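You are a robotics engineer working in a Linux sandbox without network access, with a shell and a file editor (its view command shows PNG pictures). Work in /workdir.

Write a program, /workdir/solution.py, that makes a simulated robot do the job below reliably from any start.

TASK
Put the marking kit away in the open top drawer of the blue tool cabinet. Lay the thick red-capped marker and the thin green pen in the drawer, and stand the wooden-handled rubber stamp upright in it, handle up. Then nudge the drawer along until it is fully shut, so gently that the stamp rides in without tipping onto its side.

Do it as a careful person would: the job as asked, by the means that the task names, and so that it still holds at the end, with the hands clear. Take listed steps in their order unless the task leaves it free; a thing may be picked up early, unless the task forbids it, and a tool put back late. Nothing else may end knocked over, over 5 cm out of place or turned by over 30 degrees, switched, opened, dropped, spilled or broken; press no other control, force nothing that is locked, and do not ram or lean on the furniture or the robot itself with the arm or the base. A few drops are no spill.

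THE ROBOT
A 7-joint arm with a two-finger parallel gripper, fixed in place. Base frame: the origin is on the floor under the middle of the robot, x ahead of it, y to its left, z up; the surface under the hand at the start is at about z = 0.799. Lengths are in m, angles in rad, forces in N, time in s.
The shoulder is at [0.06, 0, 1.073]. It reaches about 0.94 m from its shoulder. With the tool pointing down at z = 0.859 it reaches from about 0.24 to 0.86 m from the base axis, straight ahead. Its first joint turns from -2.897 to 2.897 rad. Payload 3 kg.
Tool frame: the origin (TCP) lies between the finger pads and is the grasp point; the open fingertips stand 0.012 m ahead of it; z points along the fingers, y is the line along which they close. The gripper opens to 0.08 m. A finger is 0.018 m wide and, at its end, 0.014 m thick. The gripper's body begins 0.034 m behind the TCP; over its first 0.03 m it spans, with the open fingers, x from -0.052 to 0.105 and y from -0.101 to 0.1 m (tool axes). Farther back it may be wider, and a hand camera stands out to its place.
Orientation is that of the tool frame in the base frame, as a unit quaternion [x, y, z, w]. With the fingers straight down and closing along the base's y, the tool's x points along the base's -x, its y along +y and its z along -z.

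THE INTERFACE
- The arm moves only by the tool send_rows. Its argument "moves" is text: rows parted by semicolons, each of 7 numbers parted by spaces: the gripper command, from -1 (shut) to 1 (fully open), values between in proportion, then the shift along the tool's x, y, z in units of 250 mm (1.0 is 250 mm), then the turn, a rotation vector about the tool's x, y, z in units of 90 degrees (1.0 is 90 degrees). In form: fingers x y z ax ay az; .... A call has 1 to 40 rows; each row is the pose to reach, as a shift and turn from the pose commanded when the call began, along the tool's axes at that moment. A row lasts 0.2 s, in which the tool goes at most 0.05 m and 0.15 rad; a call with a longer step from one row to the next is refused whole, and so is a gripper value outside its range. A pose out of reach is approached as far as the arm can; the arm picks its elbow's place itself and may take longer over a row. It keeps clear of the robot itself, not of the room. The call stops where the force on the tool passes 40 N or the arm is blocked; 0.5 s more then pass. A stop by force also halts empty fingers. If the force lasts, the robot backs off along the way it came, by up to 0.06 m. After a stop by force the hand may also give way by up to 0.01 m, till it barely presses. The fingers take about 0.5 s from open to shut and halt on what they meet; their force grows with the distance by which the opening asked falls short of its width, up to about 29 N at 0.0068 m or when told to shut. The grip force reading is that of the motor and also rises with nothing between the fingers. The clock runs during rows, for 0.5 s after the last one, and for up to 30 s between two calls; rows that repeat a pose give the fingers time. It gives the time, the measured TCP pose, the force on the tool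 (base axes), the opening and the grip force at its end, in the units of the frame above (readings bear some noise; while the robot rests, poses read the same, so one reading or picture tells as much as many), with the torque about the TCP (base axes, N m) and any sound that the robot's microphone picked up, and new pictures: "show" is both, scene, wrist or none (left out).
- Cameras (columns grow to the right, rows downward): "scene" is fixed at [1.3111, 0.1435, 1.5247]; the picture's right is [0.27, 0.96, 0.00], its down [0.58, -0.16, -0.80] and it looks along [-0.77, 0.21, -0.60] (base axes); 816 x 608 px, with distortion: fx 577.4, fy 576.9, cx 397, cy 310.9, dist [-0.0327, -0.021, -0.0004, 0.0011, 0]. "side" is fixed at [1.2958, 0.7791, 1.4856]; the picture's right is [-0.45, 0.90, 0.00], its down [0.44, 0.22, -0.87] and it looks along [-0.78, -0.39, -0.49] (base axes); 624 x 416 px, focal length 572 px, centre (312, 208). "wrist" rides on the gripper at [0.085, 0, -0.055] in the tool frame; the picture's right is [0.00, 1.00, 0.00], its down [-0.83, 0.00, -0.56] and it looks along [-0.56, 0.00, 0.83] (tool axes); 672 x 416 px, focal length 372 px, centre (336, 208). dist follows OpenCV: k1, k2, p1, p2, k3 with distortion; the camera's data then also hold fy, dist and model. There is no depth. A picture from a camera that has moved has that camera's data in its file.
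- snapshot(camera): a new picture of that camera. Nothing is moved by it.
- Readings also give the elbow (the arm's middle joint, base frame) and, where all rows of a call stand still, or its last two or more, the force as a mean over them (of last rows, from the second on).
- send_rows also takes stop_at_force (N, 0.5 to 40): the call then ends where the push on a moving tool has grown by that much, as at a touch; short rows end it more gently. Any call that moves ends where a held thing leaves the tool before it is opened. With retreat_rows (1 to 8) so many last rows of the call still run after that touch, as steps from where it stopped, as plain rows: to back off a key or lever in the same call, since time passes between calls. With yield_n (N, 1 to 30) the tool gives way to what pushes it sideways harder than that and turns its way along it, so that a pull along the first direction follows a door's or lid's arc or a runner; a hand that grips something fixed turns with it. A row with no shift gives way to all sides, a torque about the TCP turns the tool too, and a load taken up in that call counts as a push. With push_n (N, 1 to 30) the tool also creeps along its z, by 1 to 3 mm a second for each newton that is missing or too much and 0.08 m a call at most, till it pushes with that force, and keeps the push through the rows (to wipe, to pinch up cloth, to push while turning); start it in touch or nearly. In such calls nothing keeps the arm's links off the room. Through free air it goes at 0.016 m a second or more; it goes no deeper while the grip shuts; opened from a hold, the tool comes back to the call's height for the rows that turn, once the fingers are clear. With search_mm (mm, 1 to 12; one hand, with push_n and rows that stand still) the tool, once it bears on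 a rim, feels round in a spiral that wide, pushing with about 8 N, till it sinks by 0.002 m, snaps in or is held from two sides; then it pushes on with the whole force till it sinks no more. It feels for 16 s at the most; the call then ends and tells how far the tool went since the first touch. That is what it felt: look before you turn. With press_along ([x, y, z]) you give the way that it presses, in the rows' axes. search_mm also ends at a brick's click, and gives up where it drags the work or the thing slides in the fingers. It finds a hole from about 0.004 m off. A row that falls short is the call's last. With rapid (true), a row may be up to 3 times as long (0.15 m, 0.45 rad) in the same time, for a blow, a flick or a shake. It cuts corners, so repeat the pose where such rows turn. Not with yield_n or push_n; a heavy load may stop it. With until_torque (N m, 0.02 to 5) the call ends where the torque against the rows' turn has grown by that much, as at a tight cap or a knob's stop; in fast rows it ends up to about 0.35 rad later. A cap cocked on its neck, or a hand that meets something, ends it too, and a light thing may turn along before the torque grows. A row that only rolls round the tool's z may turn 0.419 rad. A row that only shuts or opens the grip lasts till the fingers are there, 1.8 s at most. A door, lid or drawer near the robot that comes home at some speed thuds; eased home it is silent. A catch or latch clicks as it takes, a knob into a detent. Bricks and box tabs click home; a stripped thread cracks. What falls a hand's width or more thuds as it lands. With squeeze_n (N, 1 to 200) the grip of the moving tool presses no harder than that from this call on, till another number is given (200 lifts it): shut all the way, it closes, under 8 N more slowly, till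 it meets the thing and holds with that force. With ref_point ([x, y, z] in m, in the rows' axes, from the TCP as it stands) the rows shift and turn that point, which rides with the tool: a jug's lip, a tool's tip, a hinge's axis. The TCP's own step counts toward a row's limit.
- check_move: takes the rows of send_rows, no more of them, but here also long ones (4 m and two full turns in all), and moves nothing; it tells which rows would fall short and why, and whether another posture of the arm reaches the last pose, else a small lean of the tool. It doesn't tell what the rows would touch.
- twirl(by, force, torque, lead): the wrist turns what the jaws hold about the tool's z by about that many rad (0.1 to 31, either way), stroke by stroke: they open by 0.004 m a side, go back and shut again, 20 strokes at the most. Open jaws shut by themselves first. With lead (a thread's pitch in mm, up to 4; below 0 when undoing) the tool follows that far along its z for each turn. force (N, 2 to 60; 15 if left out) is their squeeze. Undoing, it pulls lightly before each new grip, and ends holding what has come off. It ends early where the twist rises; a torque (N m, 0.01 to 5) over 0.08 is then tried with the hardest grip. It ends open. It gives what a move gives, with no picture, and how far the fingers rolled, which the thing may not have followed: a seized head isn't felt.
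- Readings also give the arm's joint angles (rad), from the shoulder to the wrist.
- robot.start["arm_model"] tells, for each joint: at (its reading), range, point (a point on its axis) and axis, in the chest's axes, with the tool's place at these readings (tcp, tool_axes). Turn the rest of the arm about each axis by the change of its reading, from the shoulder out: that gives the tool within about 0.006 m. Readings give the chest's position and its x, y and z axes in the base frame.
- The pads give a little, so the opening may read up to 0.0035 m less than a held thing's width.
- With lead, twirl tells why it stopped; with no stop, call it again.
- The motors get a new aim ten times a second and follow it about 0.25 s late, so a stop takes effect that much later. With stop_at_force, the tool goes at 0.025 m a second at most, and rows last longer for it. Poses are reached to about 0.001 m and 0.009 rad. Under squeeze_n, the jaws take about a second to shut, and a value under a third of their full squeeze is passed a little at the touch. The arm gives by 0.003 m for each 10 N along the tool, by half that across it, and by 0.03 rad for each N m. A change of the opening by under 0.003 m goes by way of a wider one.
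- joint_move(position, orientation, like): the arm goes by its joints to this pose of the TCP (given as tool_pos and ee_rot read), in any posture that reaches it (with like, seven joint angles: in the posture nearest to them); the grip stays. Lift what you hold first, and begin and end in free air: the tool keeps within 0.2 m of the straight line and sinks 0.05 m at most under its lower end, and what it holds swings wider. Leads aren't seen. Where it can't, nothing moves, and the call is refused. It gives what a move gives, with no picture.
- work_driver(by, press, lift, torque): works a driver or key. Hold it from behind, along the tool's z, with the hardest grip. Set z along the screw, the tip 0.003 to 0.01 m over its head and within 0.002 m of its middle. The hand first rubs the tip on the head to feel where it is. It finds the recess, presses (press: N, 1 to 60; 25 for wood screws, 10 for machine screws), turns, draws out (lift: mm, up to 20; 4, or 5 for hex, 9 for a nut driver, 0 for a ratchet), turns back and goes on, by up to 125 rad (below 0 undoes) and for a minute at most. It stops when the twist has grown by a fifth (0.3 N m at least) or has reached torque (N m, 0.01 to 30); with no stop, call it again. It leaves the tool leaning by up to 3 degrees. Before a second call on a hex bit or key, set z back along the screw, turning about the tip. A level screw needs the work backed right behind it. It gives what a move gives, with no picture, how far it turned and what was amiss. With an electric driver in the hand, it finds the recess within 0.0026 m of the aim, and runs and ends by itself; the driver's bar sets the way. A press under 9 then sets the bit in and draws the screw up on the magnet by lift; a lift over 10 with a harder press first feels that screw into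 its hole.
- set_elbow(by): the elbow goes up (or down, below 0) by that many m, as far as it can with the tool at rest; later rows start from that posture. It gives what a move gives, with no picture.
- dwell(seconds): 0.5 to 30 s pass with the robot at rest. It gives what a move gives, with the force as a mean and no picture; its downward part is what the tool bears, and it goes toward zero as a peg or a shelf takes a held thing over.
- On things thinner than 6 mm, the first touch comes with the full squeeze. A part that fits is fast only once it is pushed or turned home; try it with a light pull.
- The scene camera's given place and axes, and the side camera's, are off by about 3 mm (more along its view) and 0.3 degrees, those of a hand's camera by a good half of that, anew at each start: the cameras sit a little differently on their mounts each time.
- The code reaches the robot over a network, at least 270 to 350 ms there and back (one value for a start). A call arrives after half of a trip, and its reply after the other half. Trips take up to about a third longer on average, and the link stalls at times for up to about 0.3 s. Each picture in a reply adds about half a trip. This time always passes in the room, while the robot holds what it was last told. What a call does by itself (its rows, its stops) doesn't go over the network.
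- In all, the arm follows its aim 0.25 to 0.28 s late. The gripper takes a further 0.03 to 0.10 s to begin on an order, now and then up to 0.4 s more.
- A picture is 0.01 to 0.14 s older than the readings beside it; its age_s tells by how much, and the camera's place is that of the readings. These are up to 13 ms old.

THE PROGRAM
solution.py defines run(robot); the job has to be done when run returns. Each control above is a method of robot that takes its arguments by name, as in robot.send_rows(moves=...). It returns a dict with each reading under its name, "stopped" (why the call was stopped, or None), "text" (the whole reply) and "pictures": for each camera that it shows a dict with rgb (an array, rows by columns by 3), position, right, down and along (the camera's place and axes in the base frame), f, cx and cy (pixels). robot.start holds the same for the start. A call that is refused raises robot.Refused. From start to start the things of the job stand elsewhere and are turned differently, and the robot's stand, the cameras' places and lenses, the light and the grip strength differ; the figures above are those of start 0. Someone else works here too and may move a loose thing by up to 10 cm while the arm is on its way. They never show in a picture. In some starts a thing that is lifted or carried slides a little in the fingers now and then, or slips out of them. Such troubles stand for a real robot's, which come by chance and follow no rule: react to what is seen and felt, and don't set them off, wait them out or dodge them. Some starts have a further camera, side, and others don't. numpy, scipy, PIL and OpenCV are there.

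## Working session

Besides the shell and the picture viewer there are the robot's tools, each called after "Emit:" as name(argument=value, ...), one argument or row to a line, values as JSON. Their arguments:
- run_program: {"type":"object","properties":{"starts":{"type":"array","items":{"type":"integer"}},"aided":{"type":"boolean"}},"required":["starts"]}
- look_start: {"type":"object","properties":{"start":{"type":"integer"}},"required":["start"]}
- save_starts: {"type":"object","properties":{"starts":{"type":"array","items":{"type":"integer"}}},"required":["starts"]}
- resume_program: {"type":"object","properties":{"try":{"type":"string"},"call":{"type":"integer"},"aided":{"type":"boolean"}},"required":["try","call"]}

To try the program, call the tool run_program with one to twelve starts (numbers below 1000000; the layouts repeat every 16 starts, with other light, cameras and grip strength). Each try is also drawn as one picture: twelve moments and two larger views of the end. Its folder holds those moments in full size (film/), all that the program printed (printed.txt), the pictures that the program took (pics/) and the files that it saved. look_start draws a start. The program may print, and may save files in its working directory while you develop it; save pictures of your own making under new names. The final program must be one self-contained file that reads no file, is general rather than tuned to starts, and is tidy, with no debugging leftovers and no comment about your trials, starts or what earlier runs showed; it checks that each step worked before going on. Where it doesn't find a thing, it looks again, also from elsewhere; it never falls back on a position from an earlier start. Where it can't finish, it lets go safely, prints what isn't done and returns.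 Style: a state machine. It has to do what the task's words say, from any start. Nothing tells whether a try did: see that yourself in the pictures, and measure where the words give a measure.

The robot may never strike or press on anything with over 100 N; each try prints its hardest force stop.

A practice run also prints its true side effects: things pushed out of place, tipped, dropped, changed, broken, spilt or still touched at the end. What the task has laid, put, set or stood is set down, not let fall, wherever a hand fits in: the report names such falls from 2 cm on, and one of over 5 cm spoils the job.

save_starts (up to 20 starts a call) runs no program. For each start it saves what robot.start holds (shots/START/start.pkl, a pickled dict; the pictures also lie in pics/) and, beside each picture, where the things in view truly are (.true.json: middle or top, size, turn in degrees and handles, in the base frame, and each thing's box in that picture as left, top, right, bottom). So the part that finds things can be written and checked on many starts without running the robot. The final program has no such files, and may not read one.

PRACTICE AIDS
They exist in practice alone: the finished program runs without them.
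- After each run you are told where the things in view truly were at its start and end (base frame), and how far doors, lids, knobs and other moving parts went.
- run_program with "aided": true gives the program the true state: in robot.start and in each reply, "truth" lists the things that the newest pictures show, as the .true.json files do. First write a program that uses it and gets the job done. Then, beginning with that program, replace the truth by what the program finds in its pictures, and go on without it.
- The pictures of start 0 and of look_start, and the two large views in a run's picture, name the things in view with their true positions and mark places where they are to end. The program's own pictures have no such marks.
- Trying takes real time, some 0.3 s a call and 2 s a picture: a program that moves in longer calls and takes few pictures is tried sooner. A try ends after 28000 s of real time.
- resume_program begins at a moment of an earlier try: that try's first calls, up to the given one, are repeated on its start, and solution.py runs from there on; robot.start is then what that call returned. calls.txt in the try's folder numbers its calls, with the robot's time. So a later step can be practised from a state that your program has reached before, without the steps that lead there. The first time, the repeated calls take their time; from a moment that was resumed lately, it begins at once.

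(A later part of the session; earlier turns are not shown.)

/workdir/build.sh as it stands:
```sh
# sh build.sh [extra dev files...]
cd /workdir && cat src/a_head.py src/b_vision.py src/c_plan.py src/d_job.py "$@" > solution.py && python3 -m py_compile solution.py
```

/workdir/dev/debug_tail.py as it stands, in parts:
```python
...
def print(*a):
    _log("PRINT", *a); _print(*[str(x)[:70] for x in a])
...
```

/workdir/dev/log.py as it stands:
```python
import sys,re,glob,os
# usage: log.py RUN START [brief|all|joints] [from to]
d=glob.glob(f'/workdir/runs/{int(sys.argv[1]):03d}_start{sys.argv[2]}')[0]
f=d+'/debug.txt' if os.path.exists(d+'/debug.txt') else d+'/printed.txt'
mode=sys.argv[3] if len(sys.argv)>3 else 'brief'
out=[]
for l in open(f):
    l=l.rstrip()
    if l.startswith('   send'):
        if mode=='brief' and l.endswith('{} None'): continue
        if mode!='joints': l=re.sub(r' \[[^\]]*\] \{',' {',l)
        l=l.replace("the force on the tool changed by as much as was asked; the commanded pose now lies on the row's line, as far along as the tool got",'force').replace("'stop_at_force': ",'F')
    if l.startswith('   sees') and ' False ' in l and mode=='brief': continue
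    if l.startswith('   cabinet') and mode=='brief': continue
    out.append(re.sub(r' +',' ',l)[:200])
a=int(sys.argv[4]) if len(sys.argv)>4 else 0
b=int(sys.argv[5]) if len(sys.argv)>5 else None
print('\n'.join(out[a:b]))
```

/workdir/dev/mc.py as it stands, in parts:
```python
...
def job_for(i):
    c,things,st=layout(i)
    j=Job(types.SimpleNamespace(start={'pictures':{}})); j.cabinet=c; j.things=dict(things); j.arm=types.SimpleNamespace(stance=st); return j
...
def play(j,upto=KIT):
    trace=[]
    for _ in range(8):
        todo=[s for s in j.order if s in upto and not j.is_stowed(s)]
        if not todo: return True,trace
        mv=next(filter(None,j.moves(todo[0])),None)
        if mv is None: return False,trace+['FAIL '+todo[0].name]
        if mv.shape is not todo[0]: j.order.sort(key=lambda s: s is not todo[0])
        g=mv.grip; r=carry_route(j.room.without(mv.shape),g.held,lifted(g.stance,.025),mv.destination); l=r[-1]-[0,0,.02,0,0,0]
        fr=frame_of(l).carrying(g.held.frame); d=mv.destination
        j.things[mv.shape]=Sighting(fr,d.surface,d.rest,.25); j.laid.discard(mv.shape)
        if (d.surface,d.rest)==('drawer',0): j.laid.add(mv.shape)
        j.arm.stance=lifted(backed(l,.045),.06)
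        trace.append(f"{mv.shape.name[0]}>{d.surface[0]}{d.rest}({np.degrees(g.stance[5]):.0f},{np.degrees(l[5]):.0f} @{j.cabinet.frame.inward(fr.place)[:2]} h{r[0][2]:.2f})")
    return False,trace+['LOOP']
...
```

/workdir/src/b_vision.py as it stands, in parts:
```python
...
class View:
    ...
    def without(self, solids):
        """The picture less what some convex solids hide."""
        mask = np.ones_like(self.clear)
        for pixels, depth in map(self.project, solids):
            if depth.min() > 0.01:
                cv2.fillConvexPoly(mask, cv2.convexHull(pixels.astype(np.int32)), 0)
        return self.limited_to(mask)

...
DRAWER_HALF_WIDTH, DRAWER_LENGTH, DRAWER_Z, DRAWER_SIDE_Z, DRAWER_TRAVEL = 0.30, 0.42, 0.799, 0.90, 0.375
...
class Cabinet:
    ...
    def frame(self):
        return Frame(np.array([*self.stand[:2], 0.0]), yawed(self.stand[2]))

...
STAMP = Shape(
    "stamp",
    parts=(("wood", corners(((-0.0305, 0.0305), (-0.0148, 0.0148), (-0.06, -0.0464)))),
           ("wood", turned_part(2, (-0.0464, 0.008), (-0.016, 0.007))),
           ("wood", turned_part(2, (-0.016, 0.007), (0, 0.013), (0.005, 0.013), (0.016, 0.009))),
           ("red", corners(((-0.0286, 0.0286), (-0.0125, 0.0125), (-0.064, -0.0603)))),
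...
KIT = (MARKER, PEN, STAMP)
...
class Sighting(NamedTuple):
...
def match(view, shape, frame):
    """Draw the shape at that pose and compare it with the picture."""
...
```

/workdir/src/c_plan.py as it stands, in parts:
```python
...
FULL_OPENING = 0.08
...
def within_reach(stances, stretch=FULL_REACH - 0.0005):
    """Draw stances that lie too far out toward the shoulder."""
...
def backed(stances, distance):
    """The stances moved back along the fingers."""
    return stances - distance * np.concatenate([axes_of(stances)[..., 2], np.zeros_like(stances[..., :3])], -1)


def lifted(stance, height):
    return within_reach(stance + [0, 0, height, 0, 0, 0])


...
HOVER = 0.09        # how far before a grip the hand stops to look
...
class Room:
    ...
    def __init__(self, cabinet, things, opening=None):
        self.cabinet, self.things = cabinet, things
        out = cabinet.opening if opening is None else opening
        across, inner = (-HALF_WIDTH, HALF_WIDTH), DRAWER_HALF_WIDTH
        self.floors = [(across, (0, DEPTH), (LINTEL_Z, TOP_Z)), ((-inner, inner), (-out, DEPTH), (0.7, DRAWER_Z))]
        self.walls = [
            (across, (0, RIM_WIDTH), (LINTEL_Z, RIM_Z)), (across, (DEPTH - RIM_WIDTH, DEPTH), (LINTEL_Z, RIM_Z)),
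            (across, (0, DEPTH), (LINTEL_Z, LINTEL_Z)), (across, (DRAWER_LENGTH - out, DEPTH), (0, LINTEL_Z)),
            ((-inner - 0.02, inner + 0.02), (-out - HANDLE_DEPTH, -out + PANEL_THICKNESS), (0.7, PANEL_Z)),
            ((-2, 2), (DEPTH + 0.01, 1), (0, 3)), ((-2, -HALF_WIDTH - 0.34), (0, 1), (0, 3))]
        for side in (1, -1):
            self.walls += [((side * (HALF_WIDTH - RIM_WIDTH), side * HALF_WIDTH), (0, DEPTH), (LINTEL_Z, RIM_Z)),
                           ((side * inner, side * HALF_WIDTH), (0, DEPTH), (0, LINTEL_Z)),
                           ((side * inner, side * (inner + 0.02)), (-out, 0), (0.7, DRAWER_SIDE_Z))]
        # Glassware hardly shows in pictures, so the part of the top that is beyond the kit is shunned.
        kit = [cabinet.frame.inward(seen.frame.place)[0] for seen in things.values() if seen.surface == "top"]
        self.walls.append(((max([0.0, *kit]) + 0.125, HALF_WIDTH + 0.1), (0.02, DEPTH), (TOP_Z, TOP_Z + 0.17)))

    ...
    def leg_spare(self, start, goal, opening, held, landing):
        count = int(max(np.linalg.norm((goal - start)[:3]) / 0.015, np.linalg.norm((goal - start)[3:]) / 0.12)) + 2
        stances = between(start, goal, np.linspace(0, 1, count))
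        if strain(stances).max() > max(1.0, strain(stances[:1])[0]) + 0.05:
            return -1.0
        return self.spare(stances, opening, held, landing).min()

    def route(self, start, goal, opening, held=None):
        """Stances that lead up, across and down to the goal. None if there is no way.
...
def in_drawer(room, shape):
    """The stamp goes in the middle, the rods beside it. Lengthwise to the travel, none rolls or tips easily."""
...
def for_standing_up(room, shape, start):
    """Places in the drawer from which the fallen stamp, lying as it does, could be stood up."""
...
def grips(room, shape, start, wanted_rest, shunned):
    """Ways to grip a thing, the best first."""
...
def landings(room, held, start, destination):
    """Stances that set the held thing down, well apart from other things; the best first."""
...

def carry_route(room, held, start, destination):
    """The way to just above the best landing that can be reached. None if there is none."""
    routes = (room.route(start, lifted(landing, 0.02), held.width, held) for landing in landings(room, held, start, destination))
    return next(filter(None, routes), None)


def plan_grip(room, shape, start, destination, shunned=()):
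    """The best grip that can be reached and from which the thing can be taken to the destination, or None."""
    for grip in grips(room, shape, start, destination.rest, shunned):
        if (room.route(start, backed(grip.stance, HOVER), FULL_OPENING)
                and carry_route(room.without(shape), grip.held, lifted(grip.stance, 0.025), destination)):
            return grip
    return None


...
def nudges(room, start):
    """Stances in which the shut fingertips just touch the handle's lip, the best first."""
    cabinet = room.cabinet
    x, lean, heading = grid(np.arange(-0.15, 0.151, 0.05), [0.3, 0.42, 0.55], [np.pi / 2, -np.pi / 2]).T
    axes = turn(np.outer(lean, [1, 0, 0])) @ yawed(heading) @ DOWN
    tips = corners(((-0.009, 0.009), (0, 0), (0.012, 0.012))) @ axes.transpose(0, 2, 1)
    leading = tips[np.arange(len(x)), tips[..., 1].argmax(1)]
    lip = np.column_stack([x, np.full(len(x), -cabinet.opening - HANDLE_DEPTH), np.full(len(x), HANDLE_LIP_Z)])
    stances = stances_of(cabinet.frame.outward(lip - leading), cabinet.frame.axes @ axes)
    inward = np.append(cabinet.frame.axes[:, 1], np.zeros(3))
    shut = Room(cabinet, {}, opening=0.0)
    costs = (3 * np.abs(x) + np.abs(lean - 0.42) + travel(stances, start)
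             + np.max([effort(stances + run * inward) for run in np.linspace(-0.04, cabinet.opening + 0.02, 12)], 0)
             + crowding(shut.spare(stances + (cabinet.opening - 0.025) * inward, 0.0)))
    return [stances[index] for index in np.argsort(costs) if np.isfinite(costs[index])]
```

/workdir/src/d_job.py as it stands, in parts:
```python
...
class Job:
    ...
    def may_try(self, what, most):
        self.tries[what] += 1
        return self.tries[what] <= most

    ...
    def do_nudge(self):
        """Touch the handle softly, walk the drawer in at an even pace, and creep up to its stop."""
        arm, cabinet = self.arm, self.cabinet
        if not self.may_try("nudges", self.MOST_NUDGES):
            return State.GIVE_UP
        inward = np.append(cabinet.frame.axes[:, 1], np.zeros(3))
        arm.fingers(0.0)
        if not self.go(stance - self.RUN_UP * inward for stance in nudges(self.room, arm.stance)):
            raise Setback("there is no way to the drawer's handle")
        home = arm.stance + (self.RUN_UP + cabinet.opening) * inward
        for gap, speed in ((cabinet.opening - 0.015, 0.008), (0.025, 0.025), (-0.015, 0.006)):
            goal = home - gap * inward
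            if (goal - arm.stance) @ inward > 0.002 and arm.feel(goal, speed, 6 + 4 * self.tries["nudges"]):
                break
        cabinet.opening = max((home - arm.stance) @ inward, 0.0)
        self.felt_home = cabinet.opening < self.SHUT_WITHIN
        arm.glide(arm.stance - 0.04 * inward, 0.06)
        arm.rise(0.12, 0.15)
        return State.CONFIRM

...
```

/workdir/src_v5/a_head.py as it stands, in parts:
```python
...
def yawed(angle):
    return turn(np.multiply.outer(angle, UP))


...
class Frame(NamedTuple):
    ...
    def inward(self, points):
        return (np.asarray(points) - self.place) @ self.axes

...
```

```bash
cd /workdir && for s in 201 203 217 219; do echo == $s; grep "DEV laid" runs/016_start$s/debug.txt; done; python3 dev/log.py 16 201 all | awk '/stamp>/{f=1} f' | grep -v "^CHOOSE\|cabinet\|sees \(marker\|pen\) False" | cut -c1-135 | sed -n '18,110p'
```

```text
== 201
PRINT DEV laid at [ 0.072 -0.04   0.812]
PRINT DEV laid at [-0.09  -0.206  0.863]
== 203
PRINT DEV laid at [-0.061 -0.173  0.863]
== 217
PRINT DEV laid at [-0.001 -0.173  0.863]
== 219
PRINT DEV laid at [ 0.001 -0.173  0.863]
 send #64 174.2 40 [0.3465, 0.3394, 1.0443] [0.0, -0.1, -0.3] 0.0257 33.2 {} None
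 send #65 177.5 12 [0.3455, 0.3387, 0.8433] [0.3, 0.3, -0.6] 0.0257 33.1 {} None
SET_DOWN #65 stamp>drawer1
 send #66 184.8 40 [0.3465, 0.3395, 0.8182] [-0.4, 1.2, 0.6] 0.0257 33.1 {F3} stopped in row 32: force
 send #67 187.6 8 [0.3453, 0.3409, 0.8204] [-4.6, 3.6, 7.3] 0.0549 0.1 {} None
 send #68 189.9 7 [0.3803, 0.3419, 0.8484] [0.0, 0.2, -1.1] 0.0558 0.1 {} None
 send #69 192.0 6 [0.3803, 0.3425, 0.9089] [0.9, 0.6, 0.0] 0.0558 0.0 {} None
 send #70 193.5 2 [0.3802, 0.3425, 0.9086] [-0.1, -0.4, 0.4] 0.0795 0.1 {} None
 sees stamp True drawer 1 [0.3499 0.3338 0.8125] 108 0.2 [0.97 1. ] err 2mm tilt 92
 cpu do_choose 5.6
APPROACH #71 stamp>drawer1
 send #72 201.4 2 [0.3796, 0.3413, 0.9289] [-0.1, -0.1, 0.2] 0.0795 0.1 {} None
 send #73 207.6 27 [0.3777, 0.3429, 0.9292] [-0.1, 0.0, -0.6] 0.0795 0.0 {} None
 send #74 213.9 27 [0.3749, 0.341, 0.9311] [-0.3, 0.2, 1.3] 0.0795 0.1 {} None
 send #75 215.4 3 [0.3748, 0.3424, 0.9002] [0.3, 0.1, 0.3] 0.0795 0.2 {} None
 sees stamp True drawer 1 [0.3439 0.3328 0.8125] 108 0.19 [0.98 1. ] err 4mm tilt 92
 cpu do_choose 4.9
 cpu do_approach 5.7
GRIP #77 stamp>drawer1
 grip [ 0.344 0.333 0.814 3.458 -0. -0.291] 0.048 [-0. -0. 0.002]
 send #78 223.5 2 [0.3684, 0.3406, 0.8995] [-0.8, -0.8, -0.5] 0.0795 0.1 {} None
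 send #79 224.9 2 [0.3686, 0.3406, 0.8995] [-0.7, -0.3, -0.3] 0.0475 0.1 {} None
 send #80 227.0 6 [0.3562, 0.3377, 0.8579] [0.3, 0.4, -0.2] 0.0475 0.1 {} None
 sees stamp True drawer 1 [0.3434 0.3327 0.8125] 108 0.16 [0.98 1. ] err 5mm tilt 92
 send #83 231.5 10 [0.3456, 0.3341, 0.8213] [-0.7, 0.0, -1.1] 0.0475 0.0 {F5} None
 sees stamp True drawer 1 [0.3434 0.3327 0.8125] 108 0.16 [0.9 0.76] err 5mm tilt 92
 send #85 235.2 10 [0.3459, 0.3323, 0.8142] [0.7, 0.4, 0.1] 0.0475 0.0 {F3} None
 send #86 238.1 10 [0.3459, 0.3324, 0.8143] [0.4, 0.0, 0.5] 0.0253 36.3 {} None
 send #87 240.0 5 [0.3458, 0.3319, 0.8389] [-0.4, 0.4, 0.5] 0.0253 35.5 {} None
CARRY #87 stamp>drawer1
 send #88 247.5 32 [0.4704, 0.4465, 0.8342] [0.0, 0.5, -1.4] 0.0253 35.5 {} None
SET_DOWN #88 stamp>drawer1
 send #89 254.0 38 [0.4696, 0.4469, 0.8143] [0.2, 0.2, 0.5] 0.0253 35.4 {F3} stopped in row 28: force
 send #90 256.6 8 [0.4697, 0.4469, 0.8142] [0.3, 0.4, 0.4] 0.056 0.2 {} None
 send #91 258.9 7 [0.4693, 0.4347, 0.8567] [-0.6, -0.1, 0.3] 0.056 0.1 {} None
 send #92 261.0 6 [0.4688, 0.4339, 0.9172] [-0.9, -0.2, 0.7] 0.056 0.1 {} None
 send #93 262.5 2 [0.469, 0.4339, 0.9173] [-0.4, -0.2, 0.8] 0.08 0.1 {} None
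PRINT DEV laid at [ 0.072 -0.04 0.812]
 sees stamp True drawer 1 [0.4704 0.4465 0.8125] -2 0.19 [0.97 1. ] err 2mm tilt 92
APPROACH #94 stamp>drawer0
 send #95 265.4 2 [0.4685, 0.4326, 0.93] [0.4, -0.1, 0.2] 0.08 0.1 {} None
 send #96 266.8 3 [0.4695, 0.4158, 0.9295] [0.3, 0.2, 0.1] 0.08 0.0 {} None
 send #97 268.3 3 [0.4693, 0.4165, 0.8989] [-0.2, -0.7, 0.0] 0.08 0.0 {} None
 sees marker True drawer 0 [0.5519 0.3755 0.808 ] -90 0.18 [0.89 0.35] err 8mm tilt 0
 sees stamp True drawer 1 [0.4705 0.4475 0.8125] -2 0.2 [0.98 1. ] err 3mm tilt 92
GRIP #99 stamp>drawer0
 grip [ 0.47 0.447 0.814 1.531 -0. -0.349] 0.054 [-0. 0. 0.002]
 send #100 272.5 2 [0.47, 0.4164, 0.8997] [0.0, 0.7, -0.2] 0.0539 0.0 {} None
 send #101 274.7 6 [0.47, 0.4308, 0.8567] [0.9, -1.1, -1.1] 0.0539 0.1 {} None
 sees stamp True drawer 1 [0.4705 0.448 0.8125] -2 0.16 [0.98 1. ] err 4mm tilt 92
 send #104 279.7 10 [0.4707, 0.4452, 0.8218] [0.5, 1.6, -0.1] 0.0539 0.2 {F5} None
 sees stamp False drawer 1 [0.4705 0.448 0.8125] -2 0.16 [0.97 0.88] err 4mm tilt 92
 send #106 283.3 10 [0.4697, 0.4463, 0.8141] [0.0, 0.4, -0.4] 0.0539 0.1 {F3} None
 send #107 286.6 11 [0.4696, 0.4462, 0.8139] [0.1, 0.7, -0.6] 0.0254 35.9 {} None
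 send #108 288.6 5 [0.4701, 0.4457, 0.8397] [0.3, 0.9, -0.7] 0.0254 35.9 {} None
CARRY #108 stamp>drawer0
 send #109 291.1 5 [0.4702, 0.4467, 0.8987] [0.5, -0.1, 0.4] 0.0254 35.4 {} None
 send #110 297.1 25 [0.3888, 0.3652, 0.8999] [0.4, 0.4, 0.1] 0.0254 36.0 {} None
 send #111 302.9 25 [0.3088, 0.2841, 0.9019] [-0.3, -0.2, -0.2] 0.0254 36.1 {} None
 send #112 305.0 6 [0.3092, 0.2829, 0.8826] [0.1, 0.4, 0.0] 0.0254 35.5 {} None
SET_DOWN #112 stamp>drawer0
 held fit None [0.59 0.38]
 send #114 312.8 36 [0.309, 0.2828, 0.8614] [-0.2, 0.4, 0.6] 0.0254 35.5 {F3} stopped in row 30: force
 send #115 315.6 8 [0.3091, 0.2828, 0.8613] [0.1, -0.2, 0.1] 0.0567 0.1 {} None
 send #116 317.9 7 [0.3513, 0.2825, 0.8743] [0.2, 0.0, 0.9] 0.0567 0.0 {} None
 send #117 320.0 6 [0.3517, 0.2835, 0.9341] [-0.2, 0.9, -0.1] 0.0567 0.0 {} None
 send #118 321.4 2 [0.3518, 0.2836, 0.934] [0.0, -0.2, 0.6] 0.0798 0.1 {} None
PRINT DEV laid at [-0.09 -0.206 0.863]
 sees stamp True drawer 0 [0.3091 0.2827 0.863 ] 90 0.21 [0.99 1. ] err 4mm tilt 0
INSPECT #119
 send #120 324.4 6 [0.3523, 0.2843, 1.0651] [0.1, 0.1, 0.6] 0.0798 0.1 {} None
 send #121 327.2 9 [0.4965, 0.3388, 1.198] [0.0, -0.3, 0.7] 0.0798 0.1 {} None
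 send #122 328.5 2 [0.4978, 0.3422, 1.1986] [0.1, 0.2, -0.6] 0.0798 0.2 {} None
 sees marker True drawer 0 [0.5534 0.3685 0.808 ] -90 0.49 [0.98 1. ] err 5mm tilt 0
 sees pen True drawer 0 [0.4914 0.3089 0.804 ] -91 0.49 [0.96 1. ] err 4mm tilt 0
 sees stamp True drawer 0 [0.3066 0.2827 0.863 ] 91 0.49 [0.97 1. ] err 2mm tilt 0
NUDGE #123
 send #124 331.9 4 [0.4973, 0.3419, 1.1989] [0.4, 0.9, -0.4] 0.0 27.8 {} None
 send #125 338.4 28 [0.3948, 0.0464, 1.0645] [0.0, -0.2, 0.3] 0.0 27.8 {} None
 send #126 340.6 7 [0.3972, 0.0418, 0.9233] [0.0, -0.7, -1.2] 0.0 28.0 {} None
 send #127 342.8 set_elbow [0.3972, 0.0417, 0.9233] [-0.2, 0.3, 0.2] 0.0 27.7 {'by': 0.06776020824571583} None
 send #128 349.7 29 [0.3974, 0.0878, 0.9228] [-0.9, -2.6, 2.8] 0.0 27.9 {F10} None
 send #129 363.8 40 [0.3966, 0.4144, 0.9218] [0.1, -4.2, 1.1] 0.0 28.0 {F10} None
 send #130 370.1 34 [0.3972, 0.442, 0.9235] [-0.1, -0.2, -0.7] 0.0 27.4 {F10} stopped in row 27: force heard: click
 send #131 372.2 6 [0.3978, 0.4019, 0.9219] [-0.4, -0.1, 0.1] 0.0 28.2 {} None
 send #132 374.4 7 [0.3968, 0.4011, 1.0431] [0.1, 0.2, 0.7] 0.0 28.2 {} None
CONFIRM #132
 send #133 375.7 2 [0.3966, 0.4016, 1.0645] [0.3, -0.1, -0.3] 0.0 27.5 {} None
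 send #134 379.2 13 [0.3871, 0.5002, 1.0832] [0.0, 0.3, -0.9] 0.0 27.8 {} None
 send #135 381.1 5 [0.3871, 0.5002, 1.0833] [-0.9, 0.4, 0.8] 0.0802 0.0 {} None
 confirm felt 0.0 seen 0.0009999999999996123
PRINT The kit is put away and the drawer is shut.
```

```bash
cd /workdir && cat > dev/t_mc1.py <<'E'
import sys; sys.argv=['x']; sys.path.insert(0,'/workdir/dev')
from mc import *
j=job_for(8); print(j.cabinet.stand); play(j,KIT[:2])
j.things[STAMP]=Sighting(Frame(np.array([0.487,0.3745,0.8125]),yawed(np.radians(19))@STAMP.rests[1].axes),'drawer',1,.3)
t=time.time(); print(play(j),time.time()-t)
E
OMP_NUM_THREADS=1 python3 dev/t_mc1.py; (OMP_NUM_THREADS=1 timeout 500 python3 dev/mc.py moved 0 96 > dev/mc_a.txt &  OMP_NUM_THREADS=1 timeout 500 python3 dev/mc.py fallentop 0 32 > dev/mc_b.txt; wait); cat dev/mc_a.txt dev/mc_b.txt | cut -c1-170
```

```text
[0.5  0.39 0.  ]
(False, ['FAIL stamp']) 83.04626297950745
6 pen [-0.31  0.33] dir -93 r0.87 m>d0(0,0 @[ 0.15 -0.17] h1.01) FAIL pen 2s
16 pen [-0.32  0.29] dir -96 r0.75 m>d0(-17,-17 @[ 0.15 -0.14] h1.13) FAIL pen 5s
22 stamp [-0.2   0.38] dir 179 r0.93 m>d0(0,0 @[ 0.15 -0.17] h1.01) p>d0(-17,-17 @[-0.18 -0.17] h1.01) FAIL stamp 0s
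86 stamp [-0.18  0.4 ] dir -173 r0.96 m>d0(0,0 @[ 0.15 -0.17] h1.01) p>d0(-17,-17 @[-0.18 -0.17] h1.01) FAIL stamp 0s
moved 92 of 96
5 stamp [-0.24  0.35] dir -22 r1.00 FAIL stamp 0s
15 stamp [-0.1   0.33] dir 34 r1.03 FAIL stamp 0s
19 stamp [-0.19  0.37] dir 9 r0.96 FAIL stamp 11s
31 stamp [-0.17  0.27] dir -76 r0.97 FAIL stamp 0s
fallentop 28 of 32
```

```bash
cd /workdir && cat > dev/t_mc1.py <<'E'
import sys; sys.argv=['x']; sys.path.insert(0,'/workdir/dev')
from mc import *
j=job_for(8); play(j,KIT[:2])
j.things[STAMP]=Sighting(Frame(np.array([0.487,0.3745,0.8125]),yawed(np.radians(19))@STAMP.rests[1].axes),'drawer',1,.3)
room=j.room; st=j.arm.stance
print({k.name:v.frame.place for k,v in j.things.items()})
t=time.time(); d=for_standing_up(room,STAMP,st); print(d.spots,time.time()-t)
for wr in (0,1):
  for n,g in enumerate(grips(room,STAMP,st,wr,())):
    r=room.route(st,backed(g.stance,HOVER),FULL_OPENING)
    dd=d if wr else in_drawer(room,STAMP)
    L=list(landings(room.without(STAMP),g.held,lifted(g.stance,.025),dd))
    c=carry_route(room.without(STAMP),g.held,lifted(g.stance,.025),dd)
    print(wr,g.stance,g.held.width, r is not None, len(L), c is not None)
    if n>8: break
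E
OMP_NUM_THREADS=1 python3 dev/t_mc1.py
```

```text
{'marker': array([0.65, 0.22, 0.81]), 'pen': array([0.56, 0.22, 0.8 ]), 'stamp': array([0.49, 0.37, 0.81])}
[[ 0.   -0.17  0.  ]
 [ 0.   -0.17  3.14]
 [ 0.   -0.17  0.79]
 [ 0.   -0.17  2.36]] 3.206878900527954
0 [ 0.49  0.37  0.81  1.65 -0.   -0.52] 0.026 True 12 False
0 [ 0.49  0.37  0.81  1.65 -0.   -0.52] 0.026 True 12 False
0 [ 0.49  0.37  0.81  1.4  -0.   -0.52] 0.026 True 12 False
0 [ 0.49  0.37  0.81  1.4  -0.   -0.44] 0.026 True 12 False
0 [ 0.49  0.37  0.81  1.4  -0.   -0.52] 0.026 True 12 False
0 [ 0.49  0.37  0.81  1.4  -0.   -0.44] 0.026 True 12 False
1 [ 0.49  0.37  0.82  1.35 -0.18 -0.44] 0.026 True 2 False
1 [ 0.49  0.37  0.82  1.35 -0.18 -0.44] 0.026 True 2 False
```

```bash
cd /workdir && python3 - <<'E'
def sub(s,a,b):
    assert a in s, a
    return s.replace(a,b)
p='src/c_plan.py'; s=open(p).read()
old=s[s.index("def carry_route("):s.index("def plan_grip(")]
s=sub(s,old,'''def drawn_out(room, held, start):
    """Where a load from the back of the drawer is first pulled to, clear of the top's front edge."""
    depth = room.cabinet.frame.inward(start[:3])[1] + 0.11
    goal = within_reach(start - depth * room.inward)
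    needed = depth > 0 and start[2] < DRAWER_SIDE_Z
    return goal if needed and room.leg_spare(start, goal, held.width, held, True) > 0 else start


def carry_route(room, held, start, destination):
    """The way to just above the best landing that can be reached. None if there is none."""
    start = drawn_out(room, held, start)
    for landing in landings(room, held, start, destination):
        route = room.route(start, lifted(landing, 0.02), held.width, held)
        if route:
            return [start, *route]
    return None


''')
s=sub(s,'''        self.cabinet, self.things = cabinet, things
''','''        self.cabinet, self.things = cabinet, things
        self.inward = np.append(cabinet.frame.axes[:, 1], np.zeros(3))      # moves a stance the way the drawer shuts
''')
s=sub(s,'''    inward = np.append(cabinet.frame.axes[:, 1], np.zeros(3))
    shut =''','''    shut =''')
s=sub(s,"stances + run * inward","stances + run * room.inward")
s=sub(s,"(cabinet.opening - 0.025) * inward","(cabinet.opening - 0.025) * room.inward")
open(p,'w').write(s)
p='src/d_job.py'; s=open(p).read()
s=sub(s,'''        arm, cabinet = self.arm, self.cabinet
        if not self.may_try("nudges"''','''        arm, cabinet, inward = self.arm, self.cabinet, self.room.inward
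        if not self.may_try("nudges"''')
s=sub(s,'''        inward = np.append(cabinet.frame.axes[:, 1], np.zeros(3))
''','')
open(p,'w').write(s)
p='dev/mc.py'; s=open(p).read()
s=sub(s,"h{r[0][2]:.2f}","h{r[1][2]:.2f}")
open(p,'w').write(s)
E
cat >> dev/t_mc1.py <<'E'
t=time.time(); print(play(j),time.time()-t)
E
OMP_NUM_THREADS=1 python3 dev/t_mc1.py | tail -12;  (OMP_NUM_THREADS=1 timeout 500 python3 dev/mc.py under 0 16 v > dev/mc_a.txt &  OMP_NUM_THREADS=1 timeout 500 python3 dev/mc.py under 16 16 v > dev/mc_b.txt; wait); cat dev/mc_a.txt dev/mc_b.txt | cut -c1-150
```

```text
 [ 0.   -0.17  3.14]
 [ 0.   -0.17  0.79]
 [ 0.   -0.17  2.36]] 3.154019355773926
0 [ 0.49  0.37  0.81  1.65 -0.   -0.52] 0.026 True 12 True
0 [ 0.49  0.37  0.81  1.65 -0.   -0.52] 0.026 True 12 True
0 [ 0.49  0.37  0.81  1.4  -0.   -0.52] 0.026 True 12 True
0 [ 0.49  0.37  0.81  1.4  -0.   -0.44] 0.026 True 12 False
0 [ 0.49  0.37  0.81  1.4  -0.   -0.52] 0.026 True 12 True
0 [ 0.49  0.37  0.81  1.4  -0.   -0.44] 0.026 True 12 False
1 [ 0.49  0.37  0.82  1.35 -0.18 -0.44] 0.026 True 2 False
1 [ 0.49  0.37  0.82  1.35 -0.18 -0.44] 0.026 True 2 False
(True, ['s>d0(-30,62 @[-0.03 -0.17] h0.96)']) 0.21217679977416992
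0 stamp [-0.02 -0.04] dir -75 r0.62 s>d0(-25,68 @[ 0.  -0.2] h0.90) 0s
1 stamp [ 0.04 -0.02] dir -162 r0.69 m>t0(0,0 @[-0.1   0.14] h1.13) s>d1(-25,-25 @[ 0.   -0.17] h0.85) s>d0(-10,83 @[-0.09 -0.17] h0.90) m>d0(0,0 @[ 0
2 stamp [-0.08  0.01] dir 62 r0.56 s>d1(-17,-17 @[ 0.   -0.17] h0.87) s>d0(40,-52 @[ 0.   -0.17] h0.90) 8s
3 stamp [-0.19 -0.04] dir -162 r0.58 m>t0(8,8 @[-0.22  0.14] h1.01) s>d1(50,50 @[-0.   -0.17] h1.00) s>d0(-20,73 @[-0.09 -0.17] h0.93) m>d0(0,0 @[ 0.0
4 stamp [-0.19  0.  ] dir 91 r0.44 p>t0(8,8 @[-0.1   0.14] h1.01) s>d1(-17,-17 @[ 0.   -0.17] h0.90) s>d1(-8,-8 @[ 0.   -0.17] h0.84) s>d0(-15,78 @[-0
5 stamp [0.04 0.03] dir 141 r0.76 s>d1(-25,-25 @[ 0.   -0.17] h0.85) s>d0(-10,83 @[-0.06 -0.17] h0.90) 7s
6 stamp [-0.05 -0.03] dir 43 r0.61 s>d1(25,25 @[ 0.   -0.17] h0.87) s>d0(40,-53 @[ 0.   -0.17] h0.90) 6s
7 stamp [-0.07 -0.03] dir 100 r0.58 s>d1(-8,-8 @[ 0.   -0.17] h0.84) s>d0(-10,83 @[-0.21 -0.17] h0.90) 4s
8 stamp [0.03 0.03] dir 51 r0.63 m>t0(0,0 @[-0.1   0.14] h1.13) p>t0(8,8 @[-0.28  0.2 ] h1.01) s>d1(-25,-25 @[ 0.   -0.17] h0.84) s>d0(-10,83 @[-0.06 
9 stamp [ 0.06 -0.04] dir 127 r0.60 s>d1(0,0 @[-0.   -0.17] h0.84) s>d0(40,-52 @[ 0.   -0.17] h0.90) 5s
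10 stamp [ 0.09 -0.05] dir -152 r0.74 s>d1(-17,-17 @[-0.   -0.17] h0.87) s>d0(-10,83 @[-0.21 -0.17] h0.90) 14s
11 stamp [-0.18 -0.01] dir 172 r0.61 p>t0(0,0 @[-0.16  0.14] h1.01) s>d1(-17,-17 @[-0.   -0.17] h1.00) s>d0(40,-53 @[ 0.   -0.17] h0.90) p>d0(0,0 @[-0
12 stamp [-0.16 -0.03] dir 38 r0.51 s>d1(25,25 @[ 0.   -0.17] h1.01) s>d0(-15,78 @[-0.09 -0.17] h0.90) 5s
13 stamp [-0.02 -0.07] dir -32 r0.61 s>d0(45,-48 @[-0.03 -0.17] h1.00) 0s
14 stamp [ 0.05 -0.03] dir 163 r0.75 s>d1(-8,-8 @[ 0.   -0.17] h0.84) s>d0(-10,83 @[-0.21 -0.17] h0.90) 3s
15 stamp [0.   0.03] dir 34 r0.77 s>d1(-25,-25 @[-0.   -0.17] h1.00) FAIL stamp 116s
under 15 of 16
16 stamp [-0.04 -0.02] dir -56 r0.62 s>d0(-30,57 @[-0.03 -0.17] h1.01) 3s
17 stamp [ 0.05 -0.05] dir -159 r0.68 s>d1(-17,-17 @[-0.   -0.17] h0.85) s>d0(-10,83 @[-0.09 -0.11] h1.00) 8s
18 stamp [-0.01 -0.  ] dir 81 r0.59 s>d1(-17,-17 @[ 0.   -0.17] h0.85) s>d0(40,-52 @[ 0.   -0.17] h0.90) 5s
19 stamp [-0.2  -0.03] dir 169 r0.58 s>d1(-8,-8 @[ 0.   -0.17] h0.87) s>d0(-10,83 @[-0.09 -0.11] h1.00) 4s
20 stamp [-0.13 -0.01] dir -1 r0.47 m>t0(0,0 @[-0.1   0.14] h1.13) p>t0(8,8 @[-0.28  0.14] h1.01) s>d1(-25,-25 @[ 0.   -0.17] h0.90) s>d0(-15,78 @[-0.
21 stamp [-0.08 -0.06] dir -60 r0.63 s>d0(-25,68 @[ 0.   -0.17] h0.93) 0s
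22 stamp [-0.1  -0.05] dir -58 r0.57 s>d0(-25,66 @[ 0.   -0.17] h0.96) 3s
23 stamp [0.   0.01] dir 46 r0.66 s>d1(-25,-25 @[ 0.   -0.17] h0.85) s>d0(-10,83 @[-0.21 -0.17] h0.90) 6s
24 stamp [-0.11 -0.02] dir 117 r0.49 s>d1(-25,-25 @[-0.   -0.17] h1.01) s>d0(-15,78 @[-0.18 -0.17] h0.90) 5s
25 stamp [-0.17 -0.07] dir -12 r0.45 s>d0(40,-48 @[ 0.   -0.17] h0.90) 4s
26 stamp [-0.06 -0.04] dir -66 r0.60 s>d0(-25,68 @[-0.06 -0.14] h0.96) 0s
27 stamp [ 0.   -0.03] dir -1 r0.67 s>d1(-17,-17 @[ 0.   -0.17] h0.93) s>d0(-20,73 @[-0.06 -0.17] h0.93) 6s
28 stamp [-0.21 -0.06] dir 74 r0.45 s>d1(25,25 @[ 0.   -0.17] h0.85) s>d0(-15,78 @[-0.09 -0.17] h0.90) 4s
29 stamp [-0.2  -0.01] dir -173 r0.51 m>t0(0,0 @[-0.1   0.14] h1.13) s>d1(-25,-25 @[ 0.   -0.17] h0.87) s>d0(-10,83 @[-0.09 -0.17] h0.90) m>d0(0,0 @[ 
30 stamp [-0.03 -0.04] dir 142 r0.68 s>d1(0,0 @[ 0.   -0.17] h0.84) s>d0(-10,83 @[-0.21 -0.17] h0.90) 3s
31 stamp [ 0.07 -0.06] dir 152 r0.72 s>d1(25,25 @[ 0.   -0.17] h0.87) s>d0(40,-53 @[ 0.   -0.17] h0.90) 4s
under 16 of 16
```

```bash
cd /workdir && cat > dev/moves.py <<'E'
import sys,re,glob,numpy as np
for f in sorted(glob.glob('/workdir/runs/*/debug.txt')):
    L=open(f).read().split('\n'); cab=None; last={}; held=set(); out=[]
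    cabs=[l for l in L if l.startswith('   cabinet')]
    if not cabs: continue
    cab=[float(x) for x in re.search(r'\[([^\]]*)\]',cabs[-1]).group(1).split()]; c,s=np.cos(cab[2]),np.sin(cab[2])
    for l in L:
        if l.startswith('CARRY'): held.add(l.split()[-1].split('>')[0])
        m=re.match(r'   sees (\w+) True top 0 \[([^\]]*)\] (-?\d+) ([\d.]+)',l)
        if m and m.group(1) not in held and float(m.group(4))<0.7:
            d=np.array([float(x) for x in m.group(2).split()][:2])-cab[:2]; p=np.array([c*d[0]+s*d[1],-s*d[0]+c*d[1]]); h=(int(m.group(3))-np.degrees(cab[2])+180)%360-180
            n=m.group(1)
            if n in last and np.linalg.norm(p-last[n][0])>0.025: out.append(f"{n} ({last[n][0][0]:.3f},{last[n][0][1]:.3f},{last[n][1]:.0f})->({p[0]:.3f},{p[1]:.3f},{h:.0f}) d{np.linalg.norm(p-last[n][0]):.2f}")
            last[n]=(p,h)
    if out: print(f[14:-10],*out)
E
python3 dev/moves.py
```

```text
005_start14 pen (-0.135,0.048,-177)->(-0.094,0.051,4) d0.04 pen (-0.094,0.051,4)->(-0.138,0.048,-177) d0.04
005_start9 marker (-0.114,0.263,-84)->(-0.182,0.278,-85) d0.07
006_start5 marker (-0.112,0.179,80)->(-0.133,0.273,82) d0.10
006_start8 marker (-0.154,0.216,-163)->(-0.161,0.141,-157) d0.08
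007_start18 pen (-0.307,0.146,-84)->(-0.282,0.088,-85) d0.06
007_start20 pen (-0.171,0.163,-22)->(-0.182,0.068,-32) d0.10
010_start104 pen (-0.251,0.166,93)->(-0.279,0.221,95) d0.06
012_start205 pen (-0.233,0.113,-113)->(-0.216,0.180,-113) d0.07
012_start209 marker (-0.140,0.371,-113)->(-0.209,0.375,61) d0.07
013_start213 pen (-0.263,0.200,-72)->(-0.283,0.116,-72) d0.09
013_start214 marker (-0.254,0.101,-73)->(-0.190,0.086,-71) d0.07
013_start218 pen (-0.269,0.098,-126)->(-0.215,0.158,-126) d0.08
013_start222 marker (-0.114,0.313,77)->(-0.149,0.384,80) d0.08
013_start223 pen (-0.224,0.093,90)->(-0.145,0.106,80) d0.08
015_start201 marker (-0.111,0.266,-84)->(-0.129,0.240,96) d0.03
015_start203 marker (-0.230,0.081,102)->(-0.178,0.101,98) d0.06
```

```bash
cd /workdir && sh build.sh dev/debug_tail.py
```

```text
(no output)
```

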